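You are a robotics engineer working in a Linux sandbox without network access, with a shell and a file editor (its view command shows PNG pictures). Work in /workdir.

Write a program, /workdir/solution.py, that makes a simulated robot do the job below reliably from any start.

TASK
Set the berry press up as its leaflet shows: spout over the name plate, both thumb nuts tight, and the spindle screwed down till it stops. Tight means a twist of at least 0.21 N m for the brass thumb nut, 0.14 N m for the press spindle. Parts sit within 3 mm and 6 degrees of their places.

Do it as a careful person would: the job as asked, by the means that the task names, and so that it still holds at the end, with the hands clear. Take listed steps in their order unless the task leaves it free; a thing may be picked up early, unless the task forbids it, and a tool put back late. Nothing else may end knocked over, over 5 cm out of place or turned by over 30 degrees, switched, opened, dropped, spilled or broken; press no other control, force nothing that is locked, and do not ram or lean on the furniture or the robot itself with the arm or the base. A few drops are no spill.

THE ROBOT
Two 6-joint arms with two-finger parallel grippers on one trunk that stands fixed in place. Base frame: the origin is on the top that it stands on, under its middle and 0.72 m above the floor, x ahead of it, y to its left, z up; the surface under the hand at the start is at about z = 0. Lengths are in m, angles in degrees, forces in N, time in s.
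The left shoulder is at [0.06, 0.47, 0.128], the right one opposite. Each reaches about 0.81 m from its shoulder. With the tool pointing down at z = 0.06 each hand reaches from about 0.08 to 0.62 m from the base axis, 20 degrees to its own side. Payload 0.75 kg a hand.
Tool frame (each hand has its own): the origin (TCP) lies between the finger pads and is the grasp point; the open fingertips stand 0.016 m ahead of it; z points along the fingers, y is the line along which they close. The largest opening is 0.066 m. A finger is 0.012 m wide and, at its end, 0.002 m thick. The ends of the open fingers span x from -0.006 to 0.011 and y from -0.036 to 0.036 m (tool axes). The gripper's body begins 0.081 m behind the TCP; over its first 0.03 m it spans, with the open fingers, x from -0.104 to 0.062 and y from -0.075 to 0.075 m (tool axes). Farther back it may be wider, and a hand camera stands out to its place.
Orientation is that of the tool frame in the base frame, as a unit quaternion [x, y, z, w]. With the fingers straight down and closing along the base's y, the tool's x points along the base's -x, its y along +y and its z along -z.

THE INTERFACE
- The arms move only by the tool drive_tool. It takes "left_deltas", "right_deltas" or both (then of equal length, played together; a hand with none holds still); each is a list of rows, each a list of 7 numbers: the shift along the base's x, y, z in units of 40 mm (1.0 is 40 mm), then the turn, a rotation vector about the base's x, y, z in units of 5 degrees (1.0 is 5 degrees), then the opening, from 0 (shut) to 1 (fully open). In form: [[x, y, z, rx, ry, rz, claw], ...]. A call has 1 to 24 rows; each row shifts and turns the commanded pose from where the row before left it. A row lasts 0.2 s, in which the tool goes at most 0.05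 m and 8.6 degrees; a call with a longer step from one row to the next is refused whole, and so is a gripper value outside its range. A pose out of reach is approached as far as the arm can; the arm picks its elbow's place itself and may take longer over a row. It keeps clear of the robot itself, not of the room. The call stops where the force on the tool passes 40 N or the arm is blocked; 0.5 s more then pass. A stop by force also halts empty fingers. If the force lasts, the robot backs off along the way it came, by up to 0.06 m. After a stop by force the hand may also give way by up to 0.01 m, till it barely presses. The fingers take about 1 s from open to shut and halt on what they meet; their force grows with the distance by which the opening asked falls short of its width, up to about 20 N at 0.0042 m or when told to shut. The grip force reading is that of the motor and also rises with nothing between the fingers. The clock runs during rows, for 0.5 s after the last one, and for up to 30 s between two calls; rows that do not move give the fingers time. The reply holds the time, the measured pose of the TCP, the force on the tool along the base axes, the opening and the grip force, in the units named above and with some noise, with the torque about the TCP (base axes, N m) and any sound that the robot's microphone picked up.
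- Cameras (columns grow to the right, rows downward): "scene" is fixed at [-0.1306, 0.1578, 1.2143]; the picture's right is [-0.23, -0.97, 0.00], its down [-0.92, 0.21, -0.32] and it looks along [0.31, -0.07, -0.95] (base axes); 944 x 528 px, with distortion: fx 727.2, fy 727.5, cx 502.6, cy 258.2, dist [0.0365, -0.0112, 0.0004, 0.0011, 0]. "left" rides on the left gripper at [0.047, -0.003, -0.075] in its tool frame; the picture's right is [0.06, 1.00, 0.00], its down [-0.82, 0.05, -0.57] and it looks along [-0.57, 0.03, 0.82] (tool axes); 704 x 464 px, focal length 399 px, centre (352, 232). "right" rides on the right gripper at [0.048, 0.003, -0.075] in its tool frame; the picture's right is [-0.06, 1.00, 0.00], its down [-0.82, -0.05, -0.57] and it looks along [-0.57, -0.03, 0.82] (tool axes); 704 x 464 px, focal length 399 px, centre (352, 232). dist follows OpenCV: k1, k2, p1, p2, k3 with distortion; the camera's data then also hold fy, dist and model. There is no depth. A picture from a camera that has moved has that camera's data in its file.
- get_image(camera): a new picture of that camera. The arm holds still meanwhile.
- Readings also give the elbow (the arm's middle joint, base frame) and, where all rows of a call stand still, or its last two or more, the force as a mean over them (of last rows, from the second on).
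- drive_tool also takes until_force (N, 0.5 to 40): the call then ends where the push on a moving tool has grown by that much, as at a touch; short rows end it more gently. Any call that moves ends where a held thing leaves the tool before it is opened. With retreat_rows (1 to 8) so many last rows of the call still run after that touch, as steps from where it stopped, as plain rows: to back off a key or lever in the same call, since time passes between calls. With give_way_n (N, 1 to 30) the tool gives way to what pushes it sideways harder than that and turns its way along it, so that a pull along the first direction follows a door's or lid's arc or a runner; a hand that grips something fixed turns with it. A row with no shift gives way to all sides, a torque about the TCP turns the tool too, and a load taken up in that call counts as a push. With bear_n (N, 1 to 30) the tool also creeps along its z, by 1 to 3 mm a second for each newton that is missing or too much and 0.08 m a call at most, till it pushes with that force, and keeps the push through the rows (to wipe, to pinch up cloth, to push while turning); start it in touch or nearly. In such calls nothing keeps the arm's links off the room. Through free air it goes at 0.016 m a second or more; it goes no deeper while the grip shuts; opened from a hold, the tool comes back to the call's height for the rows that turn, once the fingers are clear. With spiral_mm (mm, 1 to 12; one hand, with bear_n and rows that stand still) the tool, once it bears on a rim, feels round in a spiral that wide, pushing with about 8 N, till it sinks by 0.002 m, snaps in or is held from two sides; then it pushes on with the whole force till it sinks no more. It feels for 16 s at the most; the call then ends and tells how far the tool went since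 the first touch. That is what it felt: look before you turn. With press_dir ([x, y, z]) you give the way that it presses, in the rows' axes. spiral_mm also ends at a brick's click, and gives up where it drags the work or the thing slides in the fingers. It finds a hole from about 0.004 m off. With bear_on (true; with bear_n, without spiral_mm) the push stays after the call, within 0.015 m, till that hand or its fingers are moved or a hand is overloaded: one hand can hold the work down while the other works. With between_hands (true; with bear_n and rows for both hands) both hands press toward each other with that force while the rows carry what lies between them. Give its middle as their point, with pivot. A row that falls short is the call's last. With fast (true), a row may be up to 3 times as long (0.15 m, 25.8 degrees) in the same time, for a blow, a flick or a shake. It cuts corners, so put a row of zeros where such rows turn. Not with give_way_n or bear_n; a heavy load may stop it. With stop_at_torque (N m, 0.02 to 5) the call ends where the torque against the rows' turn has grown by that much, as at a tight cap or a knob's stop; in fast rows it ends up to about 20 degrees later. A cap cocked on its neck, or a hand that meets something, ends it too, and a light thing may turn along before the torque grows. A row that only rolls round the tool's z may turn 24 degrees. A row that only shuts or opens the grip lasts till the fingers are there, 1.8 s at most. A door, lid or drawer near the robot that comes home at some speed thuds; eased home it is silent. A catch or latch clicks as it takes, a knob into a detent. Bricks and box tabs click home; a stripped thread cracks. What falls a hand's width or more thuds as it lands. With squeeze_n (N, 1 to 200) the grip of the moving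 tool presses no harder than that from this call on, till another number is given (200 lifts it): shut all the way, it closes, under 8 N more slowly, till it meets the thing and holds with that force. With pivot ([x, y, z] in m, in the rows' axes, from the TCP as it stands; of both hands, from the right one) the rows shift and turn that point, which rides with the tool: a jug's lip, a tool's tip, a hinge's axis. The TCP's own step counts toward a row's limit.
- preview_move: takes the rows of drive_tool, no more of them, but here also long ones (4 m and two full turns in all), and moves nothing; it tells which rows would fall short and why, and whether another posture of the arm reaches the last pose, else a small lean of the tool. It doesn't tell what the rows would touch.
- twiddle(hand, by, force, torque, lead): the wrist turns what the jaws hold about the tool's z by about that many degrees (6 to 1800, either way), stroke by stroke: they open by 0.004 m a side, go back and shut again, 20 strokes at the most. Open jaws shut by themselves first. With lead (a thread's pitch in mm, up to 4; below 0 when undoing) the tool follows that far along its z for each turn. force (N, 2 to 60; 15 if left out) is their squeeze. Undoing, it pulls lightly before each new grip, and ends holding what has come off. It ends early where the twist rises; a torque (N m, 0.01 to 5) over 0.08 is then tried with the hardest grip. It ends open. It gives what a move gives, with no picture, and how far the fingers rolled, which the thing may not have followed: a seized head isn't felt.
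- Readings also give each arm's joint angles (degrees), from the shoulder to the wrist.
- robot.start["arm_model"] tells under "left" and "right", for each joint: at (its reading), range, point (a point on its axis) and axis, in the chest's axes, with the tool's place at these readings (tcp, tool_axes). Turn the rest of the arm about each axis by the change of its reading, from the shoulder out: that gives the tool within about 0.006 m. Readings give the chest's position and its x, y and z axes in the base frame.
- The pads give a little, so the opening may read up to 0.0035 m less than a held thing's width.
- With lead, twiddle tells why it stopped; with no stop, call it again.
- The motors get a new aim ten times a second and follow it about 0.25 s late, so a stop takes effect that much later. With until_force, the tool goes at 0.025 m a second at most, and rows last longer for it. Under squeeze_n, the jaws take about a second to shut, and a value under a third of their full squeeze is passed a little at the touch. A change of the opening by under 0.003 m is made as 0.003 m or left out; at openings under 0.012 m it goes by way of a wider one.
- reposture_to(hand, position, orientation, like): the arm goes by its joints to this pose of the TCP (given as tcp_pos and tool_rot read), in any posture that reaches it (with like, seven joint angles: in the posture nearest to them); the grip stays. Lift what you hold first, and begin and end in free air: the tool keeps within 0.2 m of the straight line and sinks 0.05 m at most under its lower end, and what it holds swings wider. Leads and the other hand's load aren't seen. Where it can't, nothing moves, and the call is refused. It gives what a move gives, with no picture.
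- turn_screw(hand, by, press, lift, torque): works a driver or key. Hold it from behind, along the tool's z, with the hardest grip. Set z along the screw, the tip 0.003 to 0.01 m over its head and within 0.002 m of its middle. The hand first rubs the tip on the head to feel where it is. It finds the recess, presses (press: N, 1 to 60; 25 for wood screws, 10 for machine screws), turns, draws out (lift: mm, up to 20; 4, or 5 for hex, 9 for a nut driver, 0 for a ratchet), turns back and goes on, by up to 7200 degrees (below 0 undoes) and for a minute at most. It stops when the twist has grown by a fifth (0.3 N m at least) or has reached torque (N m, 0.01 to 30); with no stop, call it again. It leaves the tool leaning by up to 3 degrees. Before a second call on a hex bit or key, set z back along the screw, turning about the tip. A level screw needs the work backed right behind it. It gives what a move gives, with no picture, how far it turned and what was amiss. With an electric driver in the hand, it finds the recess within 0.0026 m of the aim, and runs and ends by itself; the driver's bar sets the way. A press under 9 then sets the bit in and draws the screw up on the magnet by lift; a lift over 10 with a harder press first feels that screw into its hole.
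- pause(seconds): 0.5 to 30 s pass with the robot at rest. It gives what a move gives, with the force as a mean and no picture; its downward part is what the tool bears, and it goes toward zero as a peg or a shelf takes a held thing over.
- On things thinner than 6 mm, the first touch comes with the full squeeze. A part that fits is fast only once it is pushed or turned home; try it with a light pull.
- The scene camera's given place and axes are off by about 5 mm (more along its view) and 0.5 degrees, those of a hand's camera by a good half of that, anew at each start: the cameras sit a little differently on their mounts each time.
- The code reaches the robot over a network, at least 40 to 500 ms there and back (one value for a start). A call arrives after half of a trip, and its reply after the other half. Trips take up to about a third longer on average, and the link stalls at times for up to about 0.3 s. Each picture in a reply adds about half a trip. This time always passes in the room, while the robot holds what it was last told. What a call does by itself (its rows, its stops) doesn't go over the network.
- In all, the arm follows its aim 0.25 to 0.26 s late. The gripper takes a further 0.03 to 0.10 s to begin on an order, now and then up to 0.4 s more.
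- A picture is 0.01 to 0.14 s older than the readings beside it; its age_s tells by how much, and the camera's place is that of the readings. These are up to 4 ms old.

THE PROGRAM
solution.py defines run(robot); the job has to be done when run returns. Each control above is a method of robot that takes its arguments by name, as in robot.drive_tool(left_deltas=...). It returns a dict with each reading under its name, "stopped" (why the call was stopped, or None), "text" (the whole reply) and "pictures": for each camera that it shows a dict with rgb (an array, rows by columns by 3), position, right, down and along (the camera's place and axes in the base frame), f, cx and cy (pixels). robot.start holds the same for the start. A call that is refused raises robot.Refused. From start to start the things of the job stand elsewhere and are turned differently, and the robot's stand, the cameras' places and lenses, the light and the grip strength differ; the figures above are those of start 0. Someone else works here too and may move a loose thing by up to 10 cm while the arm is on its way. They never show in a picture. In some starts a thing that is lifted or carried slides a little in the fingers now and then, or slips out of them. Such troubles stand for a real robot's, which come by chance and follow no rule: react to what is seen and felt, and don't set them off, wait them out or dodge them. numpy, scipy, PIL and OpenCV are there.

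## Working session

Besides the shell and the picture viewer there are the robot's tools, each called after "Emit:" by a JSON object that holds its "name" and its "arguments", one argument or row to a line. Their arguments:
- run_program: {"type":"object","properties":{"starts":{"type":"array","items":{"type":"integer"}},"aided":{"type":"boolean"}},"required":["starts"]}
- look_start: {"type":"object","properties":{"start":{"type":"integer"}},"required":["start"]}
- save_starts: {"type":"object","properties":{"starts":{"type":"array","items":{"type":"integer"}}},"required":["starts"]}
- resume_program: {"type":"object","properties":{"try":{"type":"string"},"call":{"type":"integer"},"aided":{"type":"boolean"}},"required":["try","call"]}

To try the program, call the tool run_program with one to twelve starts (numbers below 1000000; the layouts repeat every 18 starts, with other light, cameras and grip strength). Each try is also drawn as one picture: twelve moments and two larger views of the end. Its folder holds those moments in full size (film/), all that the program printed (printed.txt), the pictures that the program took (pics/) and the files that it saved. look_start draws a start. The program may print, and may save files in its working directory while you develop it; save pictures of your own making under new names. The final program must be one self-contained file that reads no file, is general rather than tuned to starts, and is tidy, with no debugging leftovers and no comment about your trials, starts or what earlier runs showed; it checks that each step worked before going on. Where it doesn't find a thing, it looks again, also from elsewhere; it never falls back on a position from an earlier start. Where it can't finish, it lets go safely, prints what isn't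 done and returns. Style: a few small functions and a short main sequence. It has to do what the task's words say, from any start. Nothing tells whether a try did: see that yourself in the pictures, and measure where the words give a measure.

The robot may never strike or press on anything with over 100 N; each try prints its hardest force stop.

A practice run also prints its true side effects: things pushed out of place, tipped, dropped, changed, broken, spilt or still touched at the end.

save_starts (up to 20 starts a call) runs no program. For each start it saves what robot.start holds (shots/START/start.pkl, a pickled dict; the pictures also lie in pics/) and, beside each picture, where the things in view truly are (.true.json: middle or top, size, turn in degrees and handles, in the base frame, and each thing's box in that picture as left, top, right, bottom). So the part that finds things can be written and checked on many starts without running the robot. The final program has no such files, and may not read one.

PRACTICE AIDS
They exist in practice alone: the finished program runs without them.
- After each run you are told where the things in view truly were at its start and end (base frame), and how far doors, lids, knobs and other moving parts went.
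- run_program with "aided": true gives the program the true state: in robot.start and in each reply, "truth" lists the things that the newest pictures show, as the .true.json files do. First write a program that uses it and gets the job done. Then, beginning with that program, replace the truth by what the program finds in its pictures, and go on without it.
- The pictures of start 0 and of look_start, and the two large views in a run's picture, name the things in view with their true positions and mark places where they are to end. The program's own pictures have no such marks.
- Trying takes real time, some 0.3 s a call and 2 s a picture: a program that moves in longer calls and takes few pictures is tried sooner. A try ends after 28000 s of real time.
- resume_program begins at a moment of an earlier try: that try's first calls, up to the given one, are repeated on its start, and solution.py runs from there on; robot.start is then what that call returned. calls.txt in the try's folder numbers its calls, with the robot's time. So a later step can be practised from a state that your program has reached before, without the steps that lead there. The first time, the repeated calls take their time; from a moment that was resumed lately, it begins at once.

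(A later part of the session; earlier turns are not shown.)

```bash
cd /workdir && cat src/c_vision.py src/d_parts.py
```

```text
# ---------------------------------------------------------------- pictures

def camera_pose(picture):
    axes = np.c_[picture["right"], picture["down"], picture["along"]]
    return frame(picture["position"], Rotation.from_matrix(axes).as_rotvec())


class View:
    """A picture with its camera's pose. Colours are relative to the table's wood, hidden pixels are NaN."""

    def __init__(self, picture, pose=None):
        self.picture = picture
        self.pose = camera_pose(picture) if pose is None else pose
        self.posts = np.zeros((0, 4))  # upright cylinders that block the view: x, y, radius, top
        rgb = picture["rgb"].astype(np.float32) + 4
        some = rgb[::4, ::4].reshape(-1, 3)
        red, green, blue = some.T
        woody = (red > 90) & (green > 0.68 * red) & (green < 0.97 * red) & (blue < 0.82 * green) & (blue > 0.35 * green)
        self.rgb = rgb / np.median(some[woody] if woody.sum() > 100 else some, axis=0)

    def project(self, points, pose=None):
        pose, picture = self.pose if pose is None else pose, self.picture
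        local = (points - pose[:3, 3]) @ pose[:3, :3]
        flat = local[..., :2] / np.maximum(local[..., 2:], 0.004)
        if picture.get("dist") is not None:
            square = np.minimum((flat ** 2).sum(-1, keepdims=True), 1)
            flat = flat * (1 + picture["dist"][0] * square + picture["dist"][1] * square ** 2)
        return flat * picture["f"] + (picture["cx"] - 0.5, picture["cy"] - 0.5)

    def hide(self, hulls):
        mask = np.zeros(self.rgb.shape[:2], np.uint8)
        for hull in hulls:
            cv2.fillConvexPoly(mask, cv2.convexHull(self.project(hull).round().astype(np.int32)), 1)
        self.rgb = np.where(cv2.dilate(mask, np.ones((5, 5)))[..., None], np.float32("nan"), self.rgb)
        return self

    def hide_thing(self, edges, pose):
        return self.hide([carry(pose, edges(carry(inv(pose), self.pose[:3, 3]))[:, :3])])

    def screened(self, points):
        """Which points lie behind a post."""
        ray = self.pose[:3, 3] - points
        ray /= norm(ray[:, :2], axis=1, keepdims=True)
        toward = self.posts[:, :2] - points[:, None, :2]
        along = (toward * ray[:, None, :2]).sum(-1)
        half = np.sqrt(np.maximum(self.posts[:, 2] ** 2 - (toward ** 2).sum(-1) + along ** 2, 0))
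        height = points[:, 2:] + np.maximum(along - half, 0.012) * ray[:, 2:]
        return ((half > 0) & (along + half > 0.012) & (height < self.posts[:, 3])).any(1)

    def sample(self, pixels):
        u, v = np.clip(pixels, -9, 9999).astype(np.float32).transpose(2, 0, 1)
        return cv2.remap(self.rgb, u, v, cv2.INTER_LINEAR, borderValue=(np.nan,) * 3)


# An edge is a row of nine: its point, its direction, and the colour weights in which the side to its
# left, as the camera sees it, is higher. Weights of zero stand for any change of colour.
ANY, LIGHT, DARK = (0, 0, 0), (0.35, 0.35, 0.35), (-0.35, -0.35, -0.35)
GREEN, GREY, RED = (-1, 1, 0), (-0.6, 0, 0.6), (1, -1, 0)
WHITE, BROWN = (0, 0, 0.7), (1.5, -1.9, 0)


def line(start, end, count, colour=ANY):
    along = np.subtract(end, start)
    points = start + np.outer((np.arange(count) + 0.5) / count, along)
    return np.c_[points, np.tile([*along / norm(along), *colour], (count, 1))]


def arc(radius, z, count, colour=ANY, middle=0.0, half=np.pi, centre=(0, 0)):
    a = middle + half * ((2 * np.arange(count) + 1) / count - 1)
    return np.c_[centre[0] + radius * np.cos(a), centre[1] + radius * np.sin(a), np.full(count, z),
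                 -np.sin(a), np.cos(a), np.tile([0, *colour], (count, 1))]


def bearing(eye, centre=(0, 0)):
    return np.arctan2(eye[1] - centre[1], eye[0] - centre[0])


def near_arc(radius, z, eye, count, colour=ANY, half=1.2):
    return arc(radius, z, count, colour, bearing(eye), half)


def far_arc(radius, z, eye, count, colour=ANY, half=1.6):
    return arc(radius, z, count, colour, bearing(eye) + np.pi, half)


def flanks(radius, low, high, eye, count, colour=ANY, centre=(0, 0)):
    """The two outlines of an upright cylinder."""
    half = np.arccos(min(radius / norm(eye[:2] - centre), 1))
    right, left = (centre + radius * np.array([np.cos(a), np.sin(a)]) for a in bearing(eye, centre) + np.array([half, -half]))
    return np.r_[line((*right, low), (*right, high), count, colour), line((*left, high), (*left, low), count, colour)]


def prism(outline, low, high, eye, spacing, colour=ANY, inner=False):
    """The outline of an upright prism; with inner, also the top edges of the faces toward the eye."""
    edges = []
    for a, b in zip(outline, np.roll(outline, -1, axis=0)):
        count = int(norm(b - a) / spacing) + 1
        seen = (b[1] - a[1]) * (eye[0] - a[0]) > (b[0] - a[0]) * (eye[1] - a[1])
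        edges.append(line((*a, low if seen else high), (*b, low if seen else high), count, colour))
        if seen and inner:
            edges.append(line((*a, high), (*b, high), count))
    return np.vstack(edges)


def contrast(view, pose, edges, reach):
    """Each edge's pixel and normal, and the strength of its colour step at offsets along that normal."""
    pixels = view.project(carry(pose, edges[:, :3]))
    along = view.project(carry(pose, edges[:, :3] + 1e-4 * edges[:, 3:6])) - pixels
    along /= norm(along, axis=1, keepdims=True) + 1e-12
    normals = np.c_[-along[:, 1], along[:, 0]]
    offsets = np.arange(-reach - 2.5, reach + 2.6, 0.5)
    across = pixels[:, None] + offsets[:, None] * normals[:, None]
    profile = np.mean([view.sample(across + k * along[:, None]) for k in (-1, 0, 1)], axis=0)
    fall = -gaussian_filter1d(profile, 1.6, axis=1, order=1, truncate=3)[:, 5:-5]
    level = 0.4 + 0.6 * gaussian_filter1d(profile.mean(-1), 1.6, axis=1, truncate=3)[:, 5:-5]
    strength = np.where(edges[:, 6:].any(1)[:, None], (fall * edges[:, None, 6:]).sum(-1), 0.5 * norm(fall, axis=-1))
    strength[view.screened(carry(pose, edges[:, :3]))] = np.nan
    return pixels, normals, offsets[5:-5], strength / level


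def match(view, pose, edges, reach):
    """The edges found within reach (pixels): their model points, pixels and normals, and how many were in sight."""
    pixels, normals, offsets, strength = contrast(view, pose, edges, reach)
    in_sight = np.isfinite(strength[:, abs(offsets) < 1.1]).all(1)
    before, here, after = strength[:, :-2], strength[:, 1:-1], strength[:, 2:]
    peaks = np.where((here >= before) & (here > after), np.minimum(here, 0.06 + 0.1 * here), 0)
    best = np.arange(len(edges)), np.argmax(peaks * np.exp(-0.7 * (offsets[1:-1] / reach) ** 2), axis=1)
    found = in_sight & (peaks[best] > 0.008)
    before, here, after = before[best][found], here[best][found], after[best][found]
    shift = offsets[1:-1][best[1]][found] + 0.25 * (after - before) / (2 * here - before - after)
    return edges[found, :3], pixels[found] + shift[:, None] * normals[found], normals[found], in_sight.sum()


def misfit(view, pose, matched, camera=None):
    points, pixels, normals, _ = matched
    return ((view.project(carry(pose, points), camera) - pixels) * normals).sum(1)


# ---------------------------------------------------------------- the kit
# Each part's frame stands at the middle of its foot. The base's x points away from the name plate.

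BASE_OUTLINE = np.array([(0.075, -0.109), (0.075, 0.109), (-0.03, 0.109), (-0.075, 0.05), (-0.075, -0.05), (-0.03, -0.109)])
BASE_TOP, ROD_TOP, ROD_Y, ROD_RADIUS = 0.0215, 0.168, 0.088, 0.0039


def rod_edges(eye):
    return np.vstack([edges for rod in ((0, ROD_Y), (0, -ROD_Y)) for edges in (
        flanks(ROD_RADIUS, ROD_TOP - 0.014, ROD_TOP - 0.003, eye, 6, GREY, rod),
        arc(0.003, ROD_TOP, 4, GREY, bearing(eye, rod) + np.pi, 0.5, rod))])


def slab_edges(eye):
    outline = prism(BASE_OUTLINE, 0, BASE_TOP, eye, 0.007, GREEN)
    name_plate = (outline[:, 0] < -0.074) & (outline[:, 2] == 0)
    return outline[~name_plate]


def base_edges(eye):
    return np.r_[slab_edges(eye), near_arc(0.0716, 0.028, eye, 16, LIGHT), rod_edges(eye)]


def pan_edges(eye):
    root, mouth = np.array([(-0.074, 0, 0.0177), (-0.096, 0, 0.0177)])
    side = np.cross(mouth - root, eye - root)
    side *= 0.0054 / norm(side)
    spout = np.r_[line(root + side, mouth + side, 12, WHITE), line(mouth - side, root - side, 12, WHITE)]
    lugs = [line(*carry(lug, [(0.054, side * 0.006, 0.0093), (0.0578, side * 0.006, 0.0135)][::-side]), 3, np.multiply(1.5, LIGHT))
            for lug in map(spin, np.arange(30, 360, 60) * DEG) if lug[:2, 0] @ eye[:2] < 0.6 * eye[2] for side in (-1, 1)]
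    return np.vstack([arc(0.0669, 0.027, 48, WHITE), near_arc(0.0617, 0.0024, eye, 20, WHITE, 0.9), spout, *lugs])


def drum_edges(eye):
    edges = [near_arc(0.0525, z, eye, 12, np.multiply(side, GREY), 1.0) for z, side in ((0.0673, -1), (0.0593, 1), (0.0145, -1))]
    for slat in map(spin, np.arange(16) * 22.5 * DEG):
        ahead = slat[:2, 0] @ (eye[:2] - 0.05 * slat[:2, 0]) / norm(eye - (0, 0, 0.05))
        edges.append(line(*carry(slat, [(0.0449, -0.006, 0.075), (0.0449, 0.006, 0.075)]), 2, DARK))
        for side in (-1, 1):
            edges.append(line(*carry(slat, [(0.046, side * 0.0078, 0.075), (0.05, side * 0.0078, 0.075)][::-side]), 1, LIGHT))
            if ahead > 0.4:
                edges.append(line(*carry(slat, [(0.051, side * 0.0078, 0.025), (0.051, side * 0.0078, 0.056)][::side]), 3, LIGHT))
    return np.vstack(edges)


def plate_edges(eye):
    disc = np.r_[far_arc(0.0434, 0.0102, eye, 30, BROWN), near_arc(0.0434, 0, eye, 20), near_arc(0.0434, 0.0102, eye, 16, LIGHT, 1.0)]
    knob = np.r_[near_arc(0.0109, 0.0102, eye, 6, DARK, 1.0), flanks(0.0109, 0.013, 0.03, eye, 5),
                 near_arc(0.009, 0.0342, eye, 16, np.multiply(1.5, LIGHT), 1.6), far_arc(0.009, 0.0342, eye, 6, ANY, 0.9)]
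    return np.r_[disc, knob]


def block_edges(eye):
    steel, wood = oblong(0.014, 0.014), oblong(0.021, 0.021)
    return np.r_[prism(steel, 0.04, 0.04, eye, 0.003, GREY), prism(wood, 0, 0.0392, eye, 0.005, inner=True)]


def cube_edges(eye):
    """The outline of the block whichever face is up."""
    return prism(oblong(0.0205, 0.0205), 0, 0.0415, eye, 0.005, inner=True)


def block_end_edges(eye):
    """The steel face on the block's top or the socket in its foot, whichever is in sight."""
    slope = (eye[2] - 0.02) / norm(eye)
    return prism(oblong(0.014, 0.014), 0.04, 0.04, eye, 0.003, GREY) if slope > 0.3 else arc(0.0125, 0, 40 * (slope < -0.3), LIGHT)


def column_edges(eye):
    return np.r_[flanks(0.0098, 0.004, 0.108, eye, 18), near_arc(0.0098, 0.0003, eye, 10, ANY, 1.1),
                 arc(0.0044, 0.112, 14 * (eye[2] > 0.14), DARK), far_arc(0.0095, 0.112, eye, 8 * (eye[2] > 0.12), ANY, 1.2)]


def yoke_edges(eye):
    holes = [arc(0.0046, 0.016, 12, DARK, centre=(0, y)) for y in (-ROD_Y, ROD_Y)]
    return np.vstack([prism(oblong(0.015, 0.104), 0, 0.016, eye, 0.007, RED, inner=True), *holes])


def nut_edges(eye):
    face = prism(circle(0.0144, 12, 15 * DEG), 0.015, 0.015, eye, 0.0027, DARK)
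    return np.r_[prism(circle(0.015, 12, 15 * DEG), 0.0054, 0.0142, eye, 0.0027), arc(0.0043, 0.015, 16),
                 face[face[:, :2] @ eye[:2] > 0.004 * norm(eye[:2])]]


def boss_edges(eye):
    """What shows on top of a nut only if it lies upside down."""
    return arc(0.0075, 0.015, 24)


def upturned_nut_edges(eye):
    return np.r_[prism(circle(0.0146, 12, 15 * DEG), 0.0008, 0.0096, eye, 0.0027), arc(0.0043, 0.015, 16), boss_edges(eye)]


def spindle_edges(eye):
    steep = eye[2] > 0.08 + 0.8 * norm(eye[:2])
    knob = np.vstack([near_arc(0.0239, 0.0705, eye, 20, DARK, 1.1), far_arc(0.0239, 0.0825, eye, 20 * steep, DARK, 1.1),
                      *(arc(0.0239, 0.0825, 7 * steep, DARK, bearing(eye) + side, 0.35) for side in (-1.6, 1.6))])
    outward = knob[:, :2] / norm(knob[:, :2], axis=1, keepdims=True)
    lobe = 8 * np.arctan2(outward[:, 1:], outward[:, :1])
    knob[:, :2] += 0.0015 * np.cos(lobe) * outward
    knob[:, 3:5] -= 0.5 * np.sin(lobe) * outward
    return knob if steep else np.r_[knob, flanks(0.0247, 0.072, 0.081, eye, 6, DARK), flanks(0.0067, 0.006, 0.058, eye, 24)]


# A tint gives the ranges of red over green, blue over green, and green, as logarithms relative to the wood.
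ALL = (-9, 9)
BASE_GREEN, HOLDER_BLUE = ((-9, -0.35), (-9, 0.48), ALL), ((-9, -0.24), (0.42, 9), (-1.2, 0))
PAPER = ((-0.35, 0), (0.22, 0.7), (-0.4, 9))


PAD = np.array([0.003, 0, 0.005])  # the middle of the fingers' hold, in the tool frame


def pinch(point, lean_deg, yaw=0.0, roll=0.0):
    return frame(point, (0, 0, yaw)) @ frame(turn=(roll, 0, 0)) @ tool((0, 0, 0), 0, lean_deg * DEG) @ frame(-PAD)


def wall_grips(radius, z, slope, angles_deg):
    return [spin(angle * DEG) @ pinch((radius, 0, z), lean, side * np.pi / 2, side * slope)
            for lean in (15, 25, 5, 35) for angle in angles_deg for side in (-1, 1)]


@dataclass(eq=False)
class Part:
    name: str
    edges: Callable
    tint: tuple
    face: np.ndarray  # the outline of the patch that has this tint
    face_z: float
    period: float  # it looks the same when turned by this
    posts: list  # upright cylinders that cover it: x, y, radius, top
    grips: list  # tool poses in its frame, the preferred ones first
    width: float  # between the fingers
    entry: float  # how far above its seat it meets what guides it
    keyed: bool = False  # whether its turn matters
    roomy: bool = False  # whether its seat leaves it play
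    rest: float = 0.0  # the height of its foot as it is laid out
    clear: float = 0.5  # the evidence from which on it counts as seen

    @property
    def yaws(self):
        """The turns among which its own is sought."""
        return [0] if self.period == ROUND else np.arange(0, self.period, min(self.period / 5, 5 * DEG))


ROUND = 15 * DEG
PAN = Part("pan", pan_edges, PAPER, circle(0.063), 0.02, 360 * DEG, [(0, 0, 0.067, 0.027), (-0.085, 0, 0.015, 0.02)],
           wall_grips(0.0642, 0.022, 12 * DEG, [a + b for a in range(-120, 121, 60) for b in (-11, 0, 11)]), 0.004, 0.008, keyed=True, clear=0.65)
DRUM = Part("drum", drum_edges, ((0.7, 9), ALL, (-9, -1.3)), circle(0.04), 0.055, 22.5 * DEG,
            [(x, y, 0.007, 0.075) for x, y in circle(0.048)], wall_grips(0.048, 0.066, 0, [0]), 0.007, 0.026, roomy=True)
PLATE = Part("plate", plate_edges, ((0.13, 0.7), (-0.5, 0.2), (-1.3, 0.3)), circle(0.042), 0.01, ROUND,
             [(0, 0, 0.044, 0.01), (0, 0, 0.011, 0.036)], [pinch((0, 0, 0.027), lean) for lean in (15, 25, 5, 35)], 0.022, 0.027)
BLOCK = Part("block", block_edges, ((-0.45, -0.03), (0.2, 0.9), ALL), circle(0.012), 0.04, 90 * DEG, [(0, 0, 0.028, 0.04)],
             [pinch((0, 0, 0.028), lean) for lean in (15, 25, 5, 35)], 0.042, 0.027, keyed=True, roomy=True, clear=0.58)
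COLUMN = Part("column", column_edges, ((0.05, 0.9), ALL, ALL), circle(0.009), 0.112, ROUND, [(0, 0, 0.01, 0.112)],
              [pinch((0, 0, 0.095), lean) for lean in (25, 35, 45)], 0.02, 0.1465, rest=0.026, clear=0.68)
YOKE = Part("yoke", yoke_edges, ((0.55, 9), ALL, ALL), oblong(0.015, 0.104), 0.016, 180 * DEG,
            [(0, y, 0.02, 0.02) for y in np.linspace(-0.09, 0.09, 7)],
            [pinch((0, 0, 0.0165), lean, np.pi / 2) for lean in (10, 20, 30)], 0.03, 0.0345, keyed=True, clear=0.6)
NUT = Part("nut", nut_edges, ((-0.1, 0.7), (-9, -0.3), ALL), circle(0.013), 0.013, 30 * DEG, [(0, 0, 0.015, 0.015)],
           [pinch((-0.005 * np.sin(lean * DEG), 0, 0.017), lean) for lean in (0, 10, 20, 30)], 0.029, 0.008, clear=0.64)
SPINDLE = Part("spindle", spindle_edges, ((-0.45, 0.1), (0.1, 0.9), (-9, -0.5)), circle(0.023), 0.082, 45 * DEG,
               [(0, 0, 0.026, 0.086)], [pinch((0, 0, 0.076), lean, 22.5 * DEG) for lean in (0, 8, 16, 24)], 0.047, 0.008, rest=0.003, clear=0.57)

# Parts that have fallen and lie the wrong way up.
UPTURNED_NUT = replace(NUT, edges=upturned_nut_edges, grips=[raised(grip, -0.0025) for grip in NUT.grips])
NUT_TO_TIP = replace(UPTURNED_NUT, period=360 * DEG, grips=[pinch((0.003, 0, 0.0145), -43)])
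NUT_ON_RIM = replace(NUT, grips=[pinch((-0.003, 0, 0.016), 47)], clear=0.55)
CUBE = replace(BLOCK, edges=cube_edges, face=oblong(0.0205, 0.0205), face_z=0.0415)
CUBE_TO_MOVE = replace(CUBE, period=360 * DEG, grips=[spin(yaw * DEG) @ grip for grip in BLOCK.grips for yaw in (0, 90, 180, 270)])
CUBE_TO_TIP = replace(CUBE_TO_MOVE, grips=[pinch((0.005, 0, 0.027), -45)])


@dataclass
class Thread:
    part: Part
    grip: np.ndarray  # upright, with the wrist's axis near the part's
    pitch: float
    tight: float  # the twist to be read at the wrist, in N m: what counts as tight and a margin


ROD_THREAD = Thread(NUT, pinch((-0.001, 0, 0.017), 0), 0.00125, 0.21 + 0.03)
YOKE_THREAD = Thread(SPINDLE, pinch((-0.002, 0, 0.075), 0, 22.5 * DEG), 0.006, 0.14 + 0.08)
BASE_POSTS = [(0, 0, 0.072, 0.028)] + [(x, y, 0.004, 0.022) for x, y in prism(BASE_OUTLINE, 0, 0, (0, 0), 0.008)[:, :2]]
ROD_POSTS = [(0, ROD_Y, 0.005, ROD_TOP), (0, -ROD_Y, 0.005, ROD_TOP)]
HOLDER_POSTS = [(0, y, 0.04, 0.026) for y in np.linspace(-0.08, 0.08, 5)] + [(0, y, 0.005, 0.046) for y in (-0.075, -0.015, 0.015, 0.075)]
```

```bash
cd /workdir && cat src/e_find.py src/f_plan.py
```

```text
# ---------------------------------------------------------------- finding things

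CAMERA_SPREAD = [0.001] * 3 + [0.25 * DEG] * 3
CELL = 0.002
GRID = np.stack(np.meshgrid(np.arange(-0.12, 0.66, CELL), np.arange(-0.7, 0.7, CELL), indexing="ij"), -1)


def colours(views, z):
    """The logarithms of the colours of the cells of the plane at height z, in each view."""
    plane = np.dstack([GRID, np.full(GRID.shape[:2], z)])
    return np.log([view.sample(view.project(plane)) for view in views])


def mean_of_views(values):
    return np.float32(np.nansum(values, axis=0) / np.maximum(np.isfinite(values).sum(0), 1))


def likeness(views, z, tint):
    """How much each cell of the plane at height z looks like the tint."""
    red, green, blue = colours(views, z).transpose(3, 0, 1, 2)
    alike = 1
    for value, (low, high) in zip((red - green, blue - green, green), tint):
        alike = alike * np.clip(0.5 + np.minimum(value - low, high - value) / 0.12, 0, 1)
    return mean_of_views(alike)


def stamp(outline, yaw, half):
    cells = carry(spin(yaw), np.c_[outline, 0 * outline[:, 0]])[:, 1::-1] / CELL + half
    return cv2.fillPoly(np.zeros((2 * half + 1,) * 2, np.float32), [(cells * 16).round().astype(np.int32)], 1, shift=4)


def peaks(scores, yaws, count, zone, apart):
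    """The best poses within the zone, given a map of scores for each yaw, each with its score."""
    best, turn = np.max(scores, axis=0) * zone, np.argmax(scores, axis=0)
    found = []
    for _ in range(count):
        cell = np.unravel_index(best.argmax(), best.shape)
        found.append((frame((*GRID[cell], 0), (0, 0, yaws[turn[cell]])), best[cell]))
        best[norm(GRID - GRID[cell], axis=-1) < apart] = -1
    return found


def patches(alike, outline, yaws, count, zone):
    """The poses at which a patch of this outline stands out most."""
    scores = []
    for yaw in yaws:
        inside = stamp(outline, yaw, int(norm(outline, axis=1).max() / CELL) + 8)
        border = cv2.dilate(inside, np.ones((11, 11))) - cv2.dilate(inside, np.ones((3, 3)))
        scores.append(cv2.filter2D(alike, -1, inside / inside.sum() - border / border.sum()))
    return peaks(scores, yaws, count, zone, 0.015 + abs(outline).max())


def cubes(views, count, zone):
    """The poses at which edges enclose the top of a tumbled block, which has the table's own tint."""
    slopes = np.gradient(colours(views, CUBE.face_z), axis=(1, 2))
    paper = cv2.blur(likeness(views, CUBE.face_z, PAPER), (45, 45))
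    yaws, sides = np.arange(0, 360, 10) * DEG, []
    for yaw in yaws:
        across, along = norm(np.tensordot(np.float32(spin(-yaw)[:2, :2]), slopes, 1), axis=-1)
        side = stamp(CUBE.face[:2] * (1, 0.9), yaw, 16)
        sides.append(cv2.filter2D(mean_of_views(np.clip((across - along) / 0.06, 0.1, 1)), -1, side / side.sum()))
    return peaks(np.prod(np.split(np.abs(sides), 4), axis=0) ** 0.25 - 0.6 * paper, yaws, count, zone, 0.02)


def evidence(edges, views, pose, reach=0.0):
    """How clearly the edges in sight show at this pose, from 0 to 1."""
    seen = [np.full(12, 0.015)]
    for view in views:
        eye = carry(inv(pose), view.pose[:3, 3])
        strength = contrast(view, pose, edges(eye), max(1, round(reach * view.picture["f"] / norm(eye))))[3]
        seen.append(strength[np.isfinite(strength).all(1)].max(1))
    return np.clip(np.concatenate(seen) / 0.035, 0, 1).mean()


def refine(edges, views, pose, about, spread, reach=0.005, base=None):
    """Fits a pose to its edges; spread is how far it may shift and turn in the frame about.

    Given the base's pose, the cameras are corrected too, so that the part is measured against the base.
    """
    def unpack(x):
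        cameras = [view.pose @ frame(c[:3], c[3:]) for view, c in zip(views, np.resize(x[6:], (len(views), 6)))]
        at = about @ frame(x[:3], x[3:6]) @ inv(about) @ pose
        return ([(view, camera, edges, at) for view, camera in zip(views, cameras)]
                + [(view, camera, base_edges, base) for view, camera in zip(behind, cameras)])

    def residuals(x):
        return np.concatenate([misfit(view, at, found, camera) for (view, camera, _, at), found in zip(unpack(x), matches)])

    behind = [copy.copy(view).hide_thing(edges, pose) for view in views if base is not None]
    spread = np.r_[spread, np.tile(CAMERA_SPREAD, len(behind))]
    x = np.zeros(len(spread))
    for share in (1, 0.6, 0.35, 0.2):
        matches = []
        for view, camera, model, at in unpack(x):
            eye = carry(inv(at), camera[:3, 3])
            matches.append(match(view, view.pose @ inv(camera) @ at, model(eye), max(2.5, share * reach * view.picture["f"] / norm(eye))))
        x = solve(residuals, x, spread, noise=0.6 + 2.5 * share, rounds=2)
    for view, camera, _, at in unpack(x)[:len(views)]:
        view.pose = camera
    return at


def locate(edges, views, guesses, spread, about=None):
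    """Refines the first guess and the most promising others; gives the best pose and its evidence."""
    guesses = guesses[:1] + sorted(guesses[1:], key=lambda pose: -evidence(edges, views, pose, 0.002))[:4]
    poses = [refine(edges, views, pose, pose if about is None else about, np.array(spread)) for pose in guesses]
    return max(((pose, evidence(edges, views, pose)) for pose in poses), key=lambda found: found[1] + 0.02 * (found[0] is poses[0]))


def around(pose, reach, step, yaws=(0,)):
    shifts = sorted(np.arange(-reach, reach + step / 2, step), key=abs)
    return [frame((x, y, 0)) @ pose @ spin(yaw) for x in shifts for y in shifts for yaw in sorted(yaws, key=abs)]


def standing(part, views, pose, reach):
    """Fits a part that stands upright within this reach of a pose, turned any way."""
    spread = (0.01, 0.01, 0.0012, 0.002, 0.002, 0.1)
    shifted, _ = locate(part.edges, views, around(pose, reach, 0.003), spread)
    return locate(part.edges, views, [at @ spin(yaw) for at in (shifted, pose) for yaw in part.yaws], spread)


def search(part, views, zone):
    """The poses in the zone at which such a part seems to stand, with their merit by edges and tint, the best first."""
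    if part is CUBE:
        candidates = cubes(views, 6, zone)
    else:
        candidates = patches(likeness(views, part.rest + part.face_z, part.tint), part.face, part.yaws if part is YOKE else (0,), 6, zone)
    found = []
    for pose, score in candidates:
        if score > 0.2:
            pose = raised(pose, part.rest)
            best_views = sorted(views, key=lambda view: -evidence(part.edges, [view], pose, 0.004))[:3]
            pose, clear = standing(part, best_views, pose, 0.003 + part.face[:, 0].max() / 7)
            found.append((pose, clear + 0.5 * (score - 0.65)))
    return sorted(found, key=lambda entry: -entry[1])


def rough_base(arms, view, yaws):
    """The best green patch of the base's shape that both arms reach, with its score."""
    shared = np.all([norm(GRID - arm.shoulder[:2], axis=-1) < 0.7 for arm in arms], axis=0)
    return patches(likeness([view], 0.018, BASE_GREEN), BASE_OUTLINE, yaws, 1, shared)[0]


def fingertip_edges():
    """The outline of the open fingertips in the tool frame."""
    edges = []
    for side in (-1, 1):
        far, near, back = (np.array([x, side * y, TIP]) for x, y in ((-0.0012, 0.033), (0.0087, 0.033), (0.0087, 0.035)))
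        for ends in ((far + np.outer((0.015, 0.002), (-0.165, 0, -1))), far + np.outer((0.15, 0.85), near - far),
                     back + np.outer((0.002, 0.015), (0.266, side * 0.2, -1))):
            edges.append(line(*ends[::-side], 6, DARK))
    return np.vstack(edges)


def finger_view(views):
    """The median of a hand's pictures, in which the room is washed out and the dark fingers stay."""
    view = View(dict(views[0].picture, rgb=np.median([v.picture["rgb"] for v in views], axis=0)))
    view.rgb = np.clip(view.rgb.mean(-1, keepdims=True), 0.35, 0.5).repeat(3, axis=-1)
    return view


def agreement(edges, views, pose):
    """The share of the edges in sight that are found within a pixel of their places."""
    matches = [match(view, pose, edges(carry(inv(pose), view.pose[:3, 3])), 2.5) for view in views]
    close = sum((abs(misfit(view, pose, found)) < 1).sum() for view, found in zip(views, matches))
    return close / max(sum(found[3] for found in matches), 1)


def calibrate(arms, views, base):
    """Fits the joint offsets and the camera mounts to pictures of the base and the fingertips.

    Gives the base's pose, or None if the pictures do not agree.
    """
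    per_arm = np.r_[np.array([1, 1, 1, 3, 3, 4]) * DEG, [0.003] * 3, [0.3 * DEG] * 3, 0.002, 0.002, 0.003, [0.35 * DEG] * 2]
    spread = np.r_[0.05, 0.05, 0.2, per_arm, per_arm]
    albums = [[view for taker, view in views if taker is arm] for arm in arms]
    fingers = [finger_view(album) for album in albums]

    def adopt(x):
        for arm, view, own in zip(arms, fingers, x[3:].reshape(2, -1)):
            arm.offsets, arm.mount = own[:6].copy(), frame(own[6:9], own[9:12])
            arm.stand = frame(arm.shoulder + own[12:15], (*own[15:], 0)) @ frame(-arm.shoulder)
            view.pose = arm.lens @ arm.mount
        for arm, view in views:
            view.pose = arm.camera(view.picture)
        return base @ frame((x[0], x[1], 0), (0, 0, x[2]))

    def residuals(x):
        pose = adopt(x)
        return np.concatenate([misfit(view, pose, found) for (_, view), found in zip(views, matches)]
                              + [misfit(view, np.eye(4), found) for view, found in zip(fingers, tips)])

    x = np.zeros(len(spread))
    adopt(x)
    seen_at = [rough_base(arms, view, heading(base) + np.arange(-16, 17, 2) * DEG)[0] for _, view in views]
    for reach, edges in zip((16, 12, 6, 8, 5, 3, 2.5), [slab_edges] * 3 + [base_edges] * 4):
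        matches = [match(view, pose, edges(carry(inv(pose), view.pose[:3, 3])), reach)
                   for (_, view), pose in zip(views, seen_at)]
        tips = [match(view, np.eye(4), fingertip_edges(), 2.5 * reach) for view in fingers]
        x = solve(residuals, x, spread, noise=reach / 4, rounds=8 if reach > 12 else 3)
        seen_at = [adopt(x)] * len(views)
    if all(agreement(slab_edges, album, seen_at[0]) + agreement(rod_edges, album, seen_at[0]) > 0.9 for album in albums):
        return seen_at[0]
    adopt(0 * x)
    return None


# ---------------------------------------------------------------- planning
# Obstacles are posts: upright cylinders given as x, y, radius, top.

TRAVEL = 0.215  # an empty hand at this height passes over the press
CARRY = ROD_TOP + 0.025  # so does a part with its foot at this height
MAST, TABLE = (0, 0, 0.04, 1.2), (0, 0, 2, 0)


def posts_at(pose, posts):
    posts = np.array(posts, float)
    return np.c_[carry(pose, posts[:, :3] * (1, 1, 0))[:, :2], posts[:, 2], posts[:, 3] + pose[2, 3]]


def leaflet_posts(views):
    """Posts that rise steeply from the border of each large white area."""
    white = cv2.morphologyEx(np.uint8(likeness(views, 0, PAPER) > 0.5), cv2.MORPH_OPEN, np.ones((7, 7)))
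    sheets = np.zeros_like(white)
    for contour in cv2.findContours(white, cv2.RETR_EXTERNAL, cv2.CHAIN_APPROX_SIMPLE)[0]:
        if cv2.contourArea(contour) * CELL ** 2 > 0.025:
            cv2.fillConvexPoly(sheets, cv2.convexHull(contour), 1)
    depth = cv2.distanceTransform(sheets, cv2.DIST_L2, 5)[::8, ::8] * CELL
    near = (depth > 0) & (depth < 0.08)
    return np.c_[GRID[::8, ::8][near], np.full(near.sum(), 0.005), np.minimum(4.5 * depth[near], 0.27)]


def hand_balls(pose, width):
    """Balls that cover a hand at this pose: x, y, z, radius."""
    finger = np.array([(0.003, 0.001, 0.012, 0.005), (0.002, 0.002, 0, 0.007), (0.001, 0.004, -0.016, 0.011),
                       (0, 0.008, -0.036, 0.017), (0, 0.018, -0.062, 0.026)]) + (0, width / 2, 0, 0)
    side = np.r_[finger, [(0, 0.055, -0.098, 0.026)]]
    body = [(0.047, 0, -0.088, 0.03), (-0.05, 0, -0.115, 0.032), (-0.08, 0, -0.115, 0.028),
            (0, 0, -0.11, 0.035), (0, 0, -0.155, 0.04), (0, 0, -0.2, 0.045)]
    balls = np.r_[side, side * (1, -1, 1, 1), body]
    return np.c_[carry(pose, balls[:, :3]), balls[:, 3]]


def hands_apart(pose, other):
    """The gap between an open hand at this pose and the other arm's hand."""
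    a, b = hand_balls(pose, OPENING)[:, None], hand_balls(other.pose, other.width)
    return (norm(a[..., :3] - b[:, :3], axis=-1) - a[..., 3] - b[:, 3]).min()


def gaps(balls, posts):
    """How far each ball is from the nearest post."""
    aside = norm(balls[:, None, :2] - posts[:, :2], axis=-1) - posts[:, 2]
    above = balls[:, 2:3] - posts[:, 3]
    return np.where((aside > 0) & (above > 0), np.hypot(aside, above), np.maximum(aside, above)).min(1) - balls[:, 3]


def strain(arm, pose):
    """Grows steeply as the joints near their limits or the ends of the fingers' rail near the shoulder."""
    q = arm.joints(inv(arm.stand) @ pose)
    room = np.minimum(q - arm.offsets - JOINT_LOW, JOINT_HIGH - q + arm.offsets)
    rail = norm(carry(pose, corners([0], (-0.075, 0.075), [-0.098])) - arm.shoulder, axis=1) - 0.12
    return np.exp(-np.maximum(np.r_[room / (4 * DEG), rail / 0.008], -4.3)).sum() + 1e3 * norm(arm.stand @ arm.forward(q) - pose)


def risk(arm, pose, width, posts):
    """Grows steeply as hand or forearm near a post."""
    q = arm.aim(pose)
    elbow, wrist = carry(frame(arm.shoulder, (0, 0, q[0])) @ frame(turn=(0, q[1], 0)), (0, 0, arm.links[0])), carry(pose, (0, 0, -0.2))
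    forearm = np.c_[np.linspace(wrist, elbow, 7)[1:], np.full(6, 0.035)]
    return np.exp(-np.maximum(gaps(np.r_[hand_balls(pose, width), forearm], posts), -0.03) / 0.006).sum()


def best_turn(arm, part, pose, grip, width, posts):
    """Among the turns that leave the part looking the same, the one best to reach: its cost and the part's pose."""
    options = []
    for yaw in np.arange(0, 2 * np.pi - 1e-6, part.period):
        hand = pose @ spin(yaw) @ grip
        cost = strain(arm, hand) + strain(arm, raised(hand, max(CARRY - pose[2, 3], 0.01)))
        cost += 0.03 * wrap(heading(hand) - arm.azimuth(hand[:3, 3])) ** 2
        options.append((cost + (risk(arm, hand, width, posts) if cost < 20 else 1e3), pose @ spin(yaw)))
    return min(options, key=lambda option: option[0])


def free_spot(arm, posts):
    """A frame on the table with room for the hand to lean far over both ways along its x."""
    spots = [frame((*arm.shoulder[:2], 0), (0, 0, arm.inward * swing * DEG)) @ frame((reach, 0, 0), (0, 0, yaw * DEG))
             for swing in range(40, 91, 10) for reach in (0.26, 0.3, 0.34) for yaw in (-110, -90, -70, -50, 50, 70, 90, 110)]
    leans = np.array([pinch((0, 0, 0.012), lean) for lean in (-43, 43)])
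    return min((spot for spot in spots if norm(spot[:2, 3] - MAST[:2]) > 0.2),
               key=lambda spot: sum(strain(arm, hand) + risk(arm, hand, OPENING, posts) for hand in spot @ leans))


def plan(arm, part, pose, seat, posts):
    """The grip that suits both places best, with the part's pose and its seat turned to go with it."""
    options = []
    for rank, grip in enumerate(part.grips):
        (picking, at), (placing, home) = (best_turn(arm, part, p, grip, part.width + 0.016, posts) for p in (pose, seat))
        options.append((picking + placing + 0.6 * rank / len(part.grips), grip, at, home))
    return min(options, key=lambda option: option[0])
```

```bash
cd /workdir && cat src/g_task.py
```

```text
# ---------------------------------------------------------------- looking about

UPRIGHT = (0.006, 0.006, 0.002, 0.5 * DEG, 0.5 * DEG, 5 * DEG)  # how far a standing part may be from where it was seen
IN_HAND = (0.004, 0.0015, 0.004, 2.5 * DEG, 6 * DEG, 2.5 * DEG)  # the same for a held part, about the pads
ON_THREAD = (0.002, 0.002, 0.0001, 0.02 * DEG, 0.02 * DEG, 5 * DEG)
FINE = (0.002, 0.002, 0.002, 2 * DEG, 2 * DEG, 3 * DEG)
STROKE = 270 * DEG
SURVEYS = [(0.15, (-5, 30, 65, 100)), (0.25, (-15, 15, 45, 75)), (0.12, (-20, 12, 48, 82, 110))]  # the hand's reach and its swings in degrees


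class Bench:
    """The arms, the press base, the parts set on it and the parts still loose."""

    def __init__(self, robot):
        self.robot = robot
        self.left, self.right = self.arms = Arm(robot, "left"), Arm(robot, "right")
        self.left.other, self.right.other = self.right, self.left
        self.loose = {self.left: [PAN, DRUM, PLATE, BLOCK], self.right: [COLUMN, COLUMN, YOKE, NUT, NUT, SPINDLE]}
        self.untightened = [NUT, NUT, SPINDLE]
        self.base, self.placed = None, []

    def screens(self):
        """The posts that stand on the base."""
        return np.vstack([posts_at(self.base, ROD_POSTS)] + [posts_at(pose, part.posts) for part, pose in self.placed])

    def posts(self):
        return np.vstack([MAST, posts_at(self.base, BASE_POSTS), self.screens()])

    def seat(self, z, y=0.0, over=None):
        """A pose square to the base: on its y axis, or halfway from its middle to that of a part already set."""
        x, y = (0, y) if over is None else carry(inv(self.base), over[:3, 3])[:2] / 2
        return self.base @ frame((x, y, z))


def perch(arm, swing_deg=65, reach=0.15):
    swing = arm.inward * swing_deg * DEG
    return tool((*arm.shoulder[:2] + reach * np.array([np.cos(swing), np.sin(swing)]), 0.33), swing, -5 * DEG)


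def travel(arm, goal, floor=TRAVEL):
    """Up to the floor, across and down."""
    if arm.pose[2, 3] < floor - 0.02:
        arm.move(raised(arm.pose, floor - arm.pose[2, 3]))
    if goal[2, 3] < floor - 0.005:
        arm.move(raised(goal, floor - goal[2, 3]))
    arm.move(goal)


def look_from(arm, pose):
    travel(arm, pose)
    return arm.look()


def base_views(arm, base):
    views = [look_from(arm, perch(arm))]
    for yaw, lean, distance in ((45, 20, 0.36), (30, 0, 0.3), (67, 0, 0.26), (150, 0, 0.28), (120, 0, 0.3), (90, 20, 0.36), (75, 35, 0.38)):
        pose = arm.facing(base[:3, 3] + (0, -0.03 * arm.inward, 0.06), arm.inward * yaw * DEG, lean * DEG, distance)
        views.append(look_from(arm, raised(pose, max(0.225 - pose[2, 3], 0))))
    travel(arm, perch(arm))
    return views


def find_base(bench):
    """Finds the base roughly, with the scene camera or else a hand's, then calibrates both arms on it."""
    for arm in bench.arms:
        arm.restate()
        travel(arm, perch(arm, 0))
    for eye in (None, *bench.arms):
        view = look_from(eye, perch(eye)) if eye else View(bench.robot.get_image(camera="scene")["pictures"]["scene"])
        base, score = rough_base(bench.arms, view, np.arange(-40, 41, 2) * DEG)
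        if score > 0.3:
            bench.base = calibrate(bench.arms, [(arm, view) for arm in bench.arms for view in base_views(arm, base)], base)
            if bench.base is not None:
                return
    raise Trouble("the press base was not found")


def survey(bench, arm, wanted, reach, swings):
    """The loose parts on this arm's side, each with its pose, and the other obstacles there."""
    swings = sorted(swings, reverse=arm.inward * arm.q[0] > 45 * DEG)
    views = [look_from(arm, perch(arm, swing, reach)) for swing in swings]
    for view, (part, pose) in itertools.product(views, bench.placed):
        view.hide_thing(part.edges, pose)
    distances = norm(GRID[:, :, None] - [arm.shoulder[:2], bench.base[:2, 3], MAST[:2]], axis=-1)
    table = (distances > (0.11, 0.085, 0.09)).all(-1) & (distances[..., 0] < 0.66) & (abs(GRID[..., 1]) < 0.62) & (GRID[..., 0] > -0.06)
    posts, found, zones = [leaflet_posts(views)], [], {}
    if arm is bench.right:
        holder, _ = patches(likeness(views, 0.026, HOLDER_BLUE), oblong(0.035, 0.11), np.arange(0, 180, 4) * DEG, 1, table)[0]
        posts.append(posts_at(holder, HOLDER_POSTS))
        zones[COLUMN] = zones[SPINDLE] = (abs((GRID - holder[:2, 3]) @ holder[:2, :2]) < (0.015, 0.1)).all(-1)
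    for part in {part.name: part for part in (*bench.loose[arm], wanted)}.values():
        seen = search(part, views, zones.get(part, table))[:max(bench.loose[arm].count(part), 1)]
        found += [(part, pose) for pose, merit in seen if merit > part.clear]
    return found, np.vstack(posts)


def close_look(arm, part, pose, posts, aside_deg=0):
    target = carry(pose, (0, 0, 0.8 * part.face_z))
    eye = arm.facing(target, arm.azimuth(target) + aside_deg * DEG, 0, 0.2)
    while eye[2, 3] < TRAVEL and risk(arm, eye, OPENING, posts) > 0.05:
        eye = raised(eye, 0.02)
    return look_from(arm, eye)


def find_loose(bench, arm, part, attempt):
    """The pose of such a part on the table, seen from close by, and the obstacles round it."""
    found, posts = survey(bench, arm, part, *SURVEYS[attempt % len(SURVEYS)])
    wanted = [pose for kind, pose in found if kind is part]
    if not wanted:
        raise Trouble(f"the {part.name} was not found")
    posts = np.vstack([posts, bench.posts()] + [posts_at(pose, kind.posts) for kind, pose in found if pose is not wanted[0]])
    pose, clear = standing(part, [close_look(arm, part, wanted[0], posts)], wanted[0], 0.006)
    if clear < part.clear:
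        raise Trouble(f"the {part.name} is no longer where it was seen")
    return pose, posts


def watch(arm, target):
    """Two pictures of a point on the press, taken by this arm from well clear of the other hand."""
    other = arm.other
    for distance in np.arange(0.28, 0.4, 0.02):
        stations = [arm.facing(target, arm.inward * yaw * DEG, 25 * DEG, distance) for yaw in (40, 105)]
        stations = [raised(station, max(TRAVEL - station[2, 3], 0)) for station in stations]
        if min(hands_apart(pose, other) for pose in arm.path(*stations, np.linspace(0, 1, 5))) > 0.045:
            break
    fingers = [carry(other.pose, hull) for hull in finger_hulls(other.width)]
    return [look_from(arm, station).hide(fingers) for station in sorted(stations, key=lambda station: norm(station - arm.pose))]


def gauge(bench, arm, part, guesses, spread, about=None):
    """The pose of a part at the press and its evidence, as both hands' cameras see it against the base."""
    views = watch(arm.other, guesses[0][:3, 3]) + [arm.look()]
    for view in views:
        view.posts = bench.screens()
    pose, _ = locate(part.edges, views, guesses, spread, about)
    if part.period != ROUND:
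        pose, _ = locate(part.edges, views, around(pose, 0, 1, np.arange(-3, 4) * min(part.period / 7, 6 * DEG)), FINE)
    pose = refine(part.edges, views, pose, pose, np.array(FINE), 0.003, bench.base)
    return pose, evidence(part.edges, views, pose)


def measure(bench, arm, part):
    """Finds anew how the part sits in the hand, allowing for a slide and a pivot between the fingers."""
    pads = arm.pose @ frame(PAD)
    slides = itertools.product((0, -0.005, 0.005), (0, -0.004, 0.004, 0.008), sorted(range(-24, 25, 4), key=abs))
    guesses = [pads @ frame((x, 0, z), (0, pivot * DEG, 0)) @ frame(-PAD) @ arm.held for x, z, pivot in slides]
    pose, _ = gauge(bench, arm, part, guesses, IN_HAND, pads)
    arm.held = inv(arm.pose) @ pose


def inspect(bench, arm, part, pose):
    """The pose of a part that was let go about here, or None if it is not there."""
    guesses = [frame(shift) @ pose for shift in itertools.product((0, -0.003, 0.003), repeat=3)]
    pose, clear = gauge(bench, arm, part, guesses, FINE)
    return pose if clear > part.clear else None


# ---------------------------------------------------------------- handling

def reach_round(arm, part, pose, grip, spread):
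    """Puts the open fingers round a standing part, after a last look at it; gives its pose."""
    travel(arm, raised(pose @ grip, 0.04), max(arm.pose[2, 3], (pose @ grip)[2, 3] + 0.05))
    pose, clear = locate(part.edges, [arm.look()], around(pose, 0.003, 0.003), spread)
    if clear < part.clear:
        raise Trouble(f"the {part.name} is not under the hand")
    arm.grip(part.width + 0.018)
    arm.move(raised(pose @ grip, 0.024), 0.002)
    arm.move(pose @ grip, 0.0012)
    return pose


def holds(arm, part):
    return arm.claw == 0 and max(part.width - 0.005, 0.001) < arm.width < part.width + 0.004


def shut(arm, part):
    arm.grip(0)
    if not holds(arm, part):
        raise Trouble(f"the {part.name} is not between the fingers")


def pick(arm, part, pose, seat, posts):
    """Grips a part; gives its seat, turned to suit the grip."""
    _, grip, pose, seat = plan(arm, part, pose, seat, posts)
    pose = reach_round(arm, part, pose, grip, UPRIGHT)
    held = inv(arm.pose) @ pose
    shut(arm, part)
    arm.held = frame((0, inv(grip)[1, 3] - held[1, 3], 0)) @ held
    return seat


def offset(arm, seat):
    """From a seat to the held part's foot."""
    return (arm.pose @ arm.held - seat)[:3, 3]


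def hover(arm, seat, height, **options):
    arm.move(raised(seat, height) @ inv(arm.held), **options)


def lift(arm, height):
    """Straight up, in short steps at first."""
    start = arm.pose
    for rise in (0.008, 0.018, 0.03):
        arm.move(raised(start, min(rise, height)), tries=1)
    arm.move(raised(start, height), 0.004)


def bring(arm, part, seat):
    """Lifts the held part over the press's height and carries it above a seat."""
    floor = max(CARRY - seat[2, 3], part.entry + 0.025)
    lift(arm, floor - offset(arm, seat)[2])
    hover(arm, seat, floor)


def lower(arm, part, seat):
    """Down in steps, short ones where it may touch; tells whether the part got to the seat."""
    stalls = 0
    while (height := offset(arm, seat)[2]) > 0.002 and stalls < 4:
        stride = np.clip(0.5 * min(abs(height - part.entry), height + 0.004), 0.004, 0.014)
        hover(arm, seat, max(height - stride, 0) - 0.001 * stalls, tries=1)
        stalls = stalls + 1 if offset(arm, seat)[2] > height - 0.0007 else 0
    arm.relax()
    return height < 0.0035


def seated(part, pose, seat, within):
    off = inv(seat) @ pose
    turned = part.keyed and abs(wrap(heading(off), part.period)) > 4 * DEG
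    return norm(off[:2, 3]) < within and abs(off[2, 3]) < max(within, 0.003) and tilt(off) < 5 * DEG and not turned


def steer_home(bench, arm, part, seat):
    """Aims the held part at its seat and lowers it; tells whether it is then seen there."""
    bring(arm, part, seat)
    measure(bench, arm, part)
    if not part.keyed:
        seat = frame(seat[:3, 3], (0, 0, heading(arm.pose @ arm.held)))
    hover(arm, seat, part.entry + 0.03, within=0.003)
    hover(arm, seat, part.entry + 0.02, tries=1)
    measure(bench, arm, part)
    for nudges_left in (2, 1, 0) if part.roomy else (0,):
        if not lower(arm, part, seat):
            return False
        measure(bench, arm, part)
        if not nudges_left or norm(offset(arm, seat)[:2]) < 0.0016:
            return seated(part, arm.pose @ arm.held, seat, 0.004)
        hover(arm, seat, 0.004, within=0.0008)


def set_down(bench, arm, part, seat):
    """Carries the held part to its seat and lowers it home; one that will not go is put back."""
    origin = arm.pose @ arm.held
    for _ in range(6):
        with contextlib.suppress(Trouble):
            if steer_home(bench, arm, part, seat):
                return
        if not holds(arm, part):
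            raise Trouble(f"the {part.name} slipped out of the fingers")
    bring(arm, part, origin)
    lower(arm, part, origin)
    raise Trouble(f"the {part.name} does not go home")


def let_go(arm, part):
    arm.grip(max(part.width + 0.018, arm.width))
    arm.held = None
    if arm.pose[2, 3] < 0.26:
        lift(arm, 0.05)
    arm.grip(OPENING)


def restand(arm, part, pose, goal, posts, height=0.04):
    """Picks a part up, carries it at this height and stands it on the table again."""
    goal = pick(arm, part, pose, goal, posts)
    lift(arm, height)
    hover(arm, goal, height)
    hover(arm, goal, 0.025)
    lower(arm, part, goal)
    if not holds(arm, part):
        raise Trouble(f"the {part.name} slipped out of the fingers")
    let_go(arm, part)


def stand_on_rim(arm, pose, posts):
    """Moves an upturned nut to a free spot and tips it onto its rim, to be taken from its top; gives its pose."""
    spot = free_spot(arm, posts)
    restand(arm, UPTURNED_NUT, raised(pose, -pose[2, 3]), spot, posts, CARRY)
    restand(arm, NUT_TO_TIP, spot, spot @ frame((0.005, 0, 0.011), (0, -86 * DEG, 0)), posts)
    return spot @ frame((-0.01, 0, 0.013), (0, 90 * DEG, 0))


def stand_block_up(arm, pose, posts):
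    """Moves the block to a free spot and tips it over till its steel face is up."""
    views = [close_look(arm, CUBE, pose, posts, aside) for aside in (-40, 40)]
    tip = frame((0.021, 0, 0.021), (0, -90 * DEG, 0))
    lies = itertools.product([pose @ spin(yaw * DEG) for yaw in (0, 90, 180, 270)], (0, 1, 2))
    pose, tips = max(lies, key=lambda lie: evidence(block_end_edges, views, lie[0] @ np.linalg.matrix_power(tip, -lie[1]), 0.002))
    spot = free_spot(arm, posts)
    restand(arm, CUBE_TO_MOVE, pose, spot, posts, CARRY)
    for _ in range(tips):
        restand(arm, CUBE_TO_TIP, spot, spot @ tip, posts)


def fetch(bench, arm, part, seat, attempt):
    """Finds a loose part and grips it; gives its seat, turned to suit the grip."""
    if part is BLOCK and attempt and attempt % 2 == 0:
        stand_block_up(arm, *find_loose(bench, arm, CUBE, attempt))
    pose, posts = find_loose(bench, arm, part, attempt)
    if part is NUT and evidence(boss_edges, [arm.look()], pose, 0.001) > 0.55:
        return pick(arm, NUT_ON_RIM, stand_on_rim(arm, pose, posts), seat, np.vstack([posts, TABLE]))
    return pick(arm, part, pose, seat, posts)


def fit(bench, arm, part, seat):
    """Brings a loose part to its seat and checks it there; gives its pose."""
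    pose = None
    for attempt in range(10):
        try:
            arm.restate()
            seat = fetch(bench, arm, part, seat, attempt) if pose is None else pick(arm, part, pose, seat, bench.posts())
            set_down(bench, arm, part, seat)
        except Trouble as trouble:
            print(f"Trying again: {trouble}.")
        pose = pose if arm.held is None else arm.pose @ arm.held
        let_go(arm, part)
        pose = inspect(bench, arm, part, seat) if pose is not None and norm((pose - seat)[:2, 3]) < 0.03 else None
        travel(arm.other, perch(arm.other))
        if pose is not None and seated(part, pose, seat, 0.0018 if part.roomy and attempt < 3 else 0.0026):
            bench.loose[arm].remove(part)
            bench.placed.append((part, pose))
            travel(arm, perch(arm))
            return pose
    raise Trouble(f"the {part.name} could not be set")


def regrip(arm, part, goal):
    """Brings the hand to rest at the goal with no load on its joints, and shuts it."""
    for _ in range(4):
        if norm(arm.miss(goal)) < 0.0024:
            break
        arm.move(goal, 0.0015)
        arm.relax()
    shut(arm, part)


def tighten(arm):
    """Turns on in small steps till the part stands firm or the fingers have slid; gives the greatest twist."""
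    greatest = 0.0
    for _ in range(32):
        arm.drive([arm.row(turn=arm.command[:3, 2] * 1.2 * DEG)] + [arm.row()] * 3)
        greatest = max(greatest, arm.reply[arm.side + "_moment"][2])
        if greatest > 0.32:
            break
    return greatest


def turn_home(arm, thread, pose, last_z):
    """Runs a part down its thread stroke by stroke; tells whether it then stood firm in two grips running."""
    part, grip = thread.part, thread.grip
    turn = arm.azimuth(pose[:3, 3]) + STROKE / 2 - heading(pose @ grip)
    arm.restate()
    pose = reach_round(arm, part, pose @ spin(turn - wrap(turn, part.period)), grip, ON_THREAD)
    arm.relax()
    start, z, snug, firm = arm.q[5], pose[2, 3], False, 0
    for _ in range(24):
        regrip(arm, part, frame((*pose[:2, 3], max(z, last_z)), (0, 0, heading(arm.pose @ inv(grip)))) @ grip)
        before = arm.q[5]
        if snug:
            snug = tighten(arm) >= thread.tight
            firm = firm + 1 if snug else 0
        else:
            snug = arm.roll(STROKE, thread.pitch * STROKE / (2 * np.pi), 12 * DEG, stop_at_torque=0.12)
        z -= thread.pitch * (arm.q[5] - before) / (2 * np.pi)
        if firm == 2 or z < last_z - 0.003 - thread.pitch:
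            break
        arm.grip(part.width + 0.014)
        arm.roll(start - arm.q[5] - wrap(start - arm.q[5], part.period))
    return firm == 2


def fasten(bench, arm, thread, seat, last_z):
    """Sets a part on its thread, screws it down with this arm, and checks that it is down and tight."""
    part = thread.part
    pose = fit(bench, bench.right, part, seat)
    guesses = [frame((*seat[:2, 3], z), (0, 0, yaw)) for z in np.arange(last_z, seat[2, 3] + 0.002, 0.002) for yaw in part.yaws]
    for _ in range(4):
        try:
            tight = turn_home(arm, thread, frame((*seat[:2, 3], pose[2, 3]), (0, 0, heading(pose))), last_z)
        except Trouble as trouble:
            print(f"Trying again: {trouble}.")
            tight = False
        let_go(arm, part)
        pose, clear = gauge(bench, arm, part, guesses, FINE)
        travel(arm.other, perch(arm.other))
        if clear < part.clear:
            raise Trouble(f"the {part.name} has come off its thread")
        if tight and pose[2, 3] < last_z + 0.003:
            bench.untightened.remove(part)
            return travel(arm, perch(arm))
    raise Trouble(f"the {part.name} does not get tight")


# ---------------------------------------------------------------- the job

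def assemble(bench):
    left, right = bench.arms
    fit(bench, left, PAN, bench.seat(0.022))
    drum = fit(bench, left, DRUM, bench.seat(0.0263))
    plate = fit(bench, left, PLATE, bench.seat(0.0785, over=drum))
    block = fit(bench, left, BLOCK, bench.seat(0.0895, over=plate))
    for y in (ROD_Y, -ROD_Y):
        fit(bench, right, COLUMN, bench.seat(0.022, y))
    yoke = fit(bench, right, YOKE, bench.seat(0.1363))
    for arm, y in ((left, ROD_Y), (right, -ROD_Y)):
        fasten(bench, arm, ROD_THREAD, bench.seat(0.16, y), yoke[2, 3] + YOKE.face_z)
    nearer = min(bench.arms, key=lambda arm: norm(bench.base[:3, 3] - arm.shoulder))
    fasten(bench, nearer, YOKE_THREAD, bench.seat(0.1527), block[2, 3] + BLOCK.face_z)


def run(robot):
    bench = Bench(robot)
    try:
        find_base(bench)
        assemble(bench)
    except (Trouble, robot.Refused) as trouble:
        print(f"Stopped: {trouble}.")
        print("Not set:", ", ".join(part.name for parts in bench.loose.values() for part in parts) or "nothing")
        print("Not tight:", ", ".join(part.name for part in bench.untightened))
    for arm in bench.arms:
        with contextlib.suppress(Trouble, robot.Refused):
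            travel(arm, perch(arm))
```

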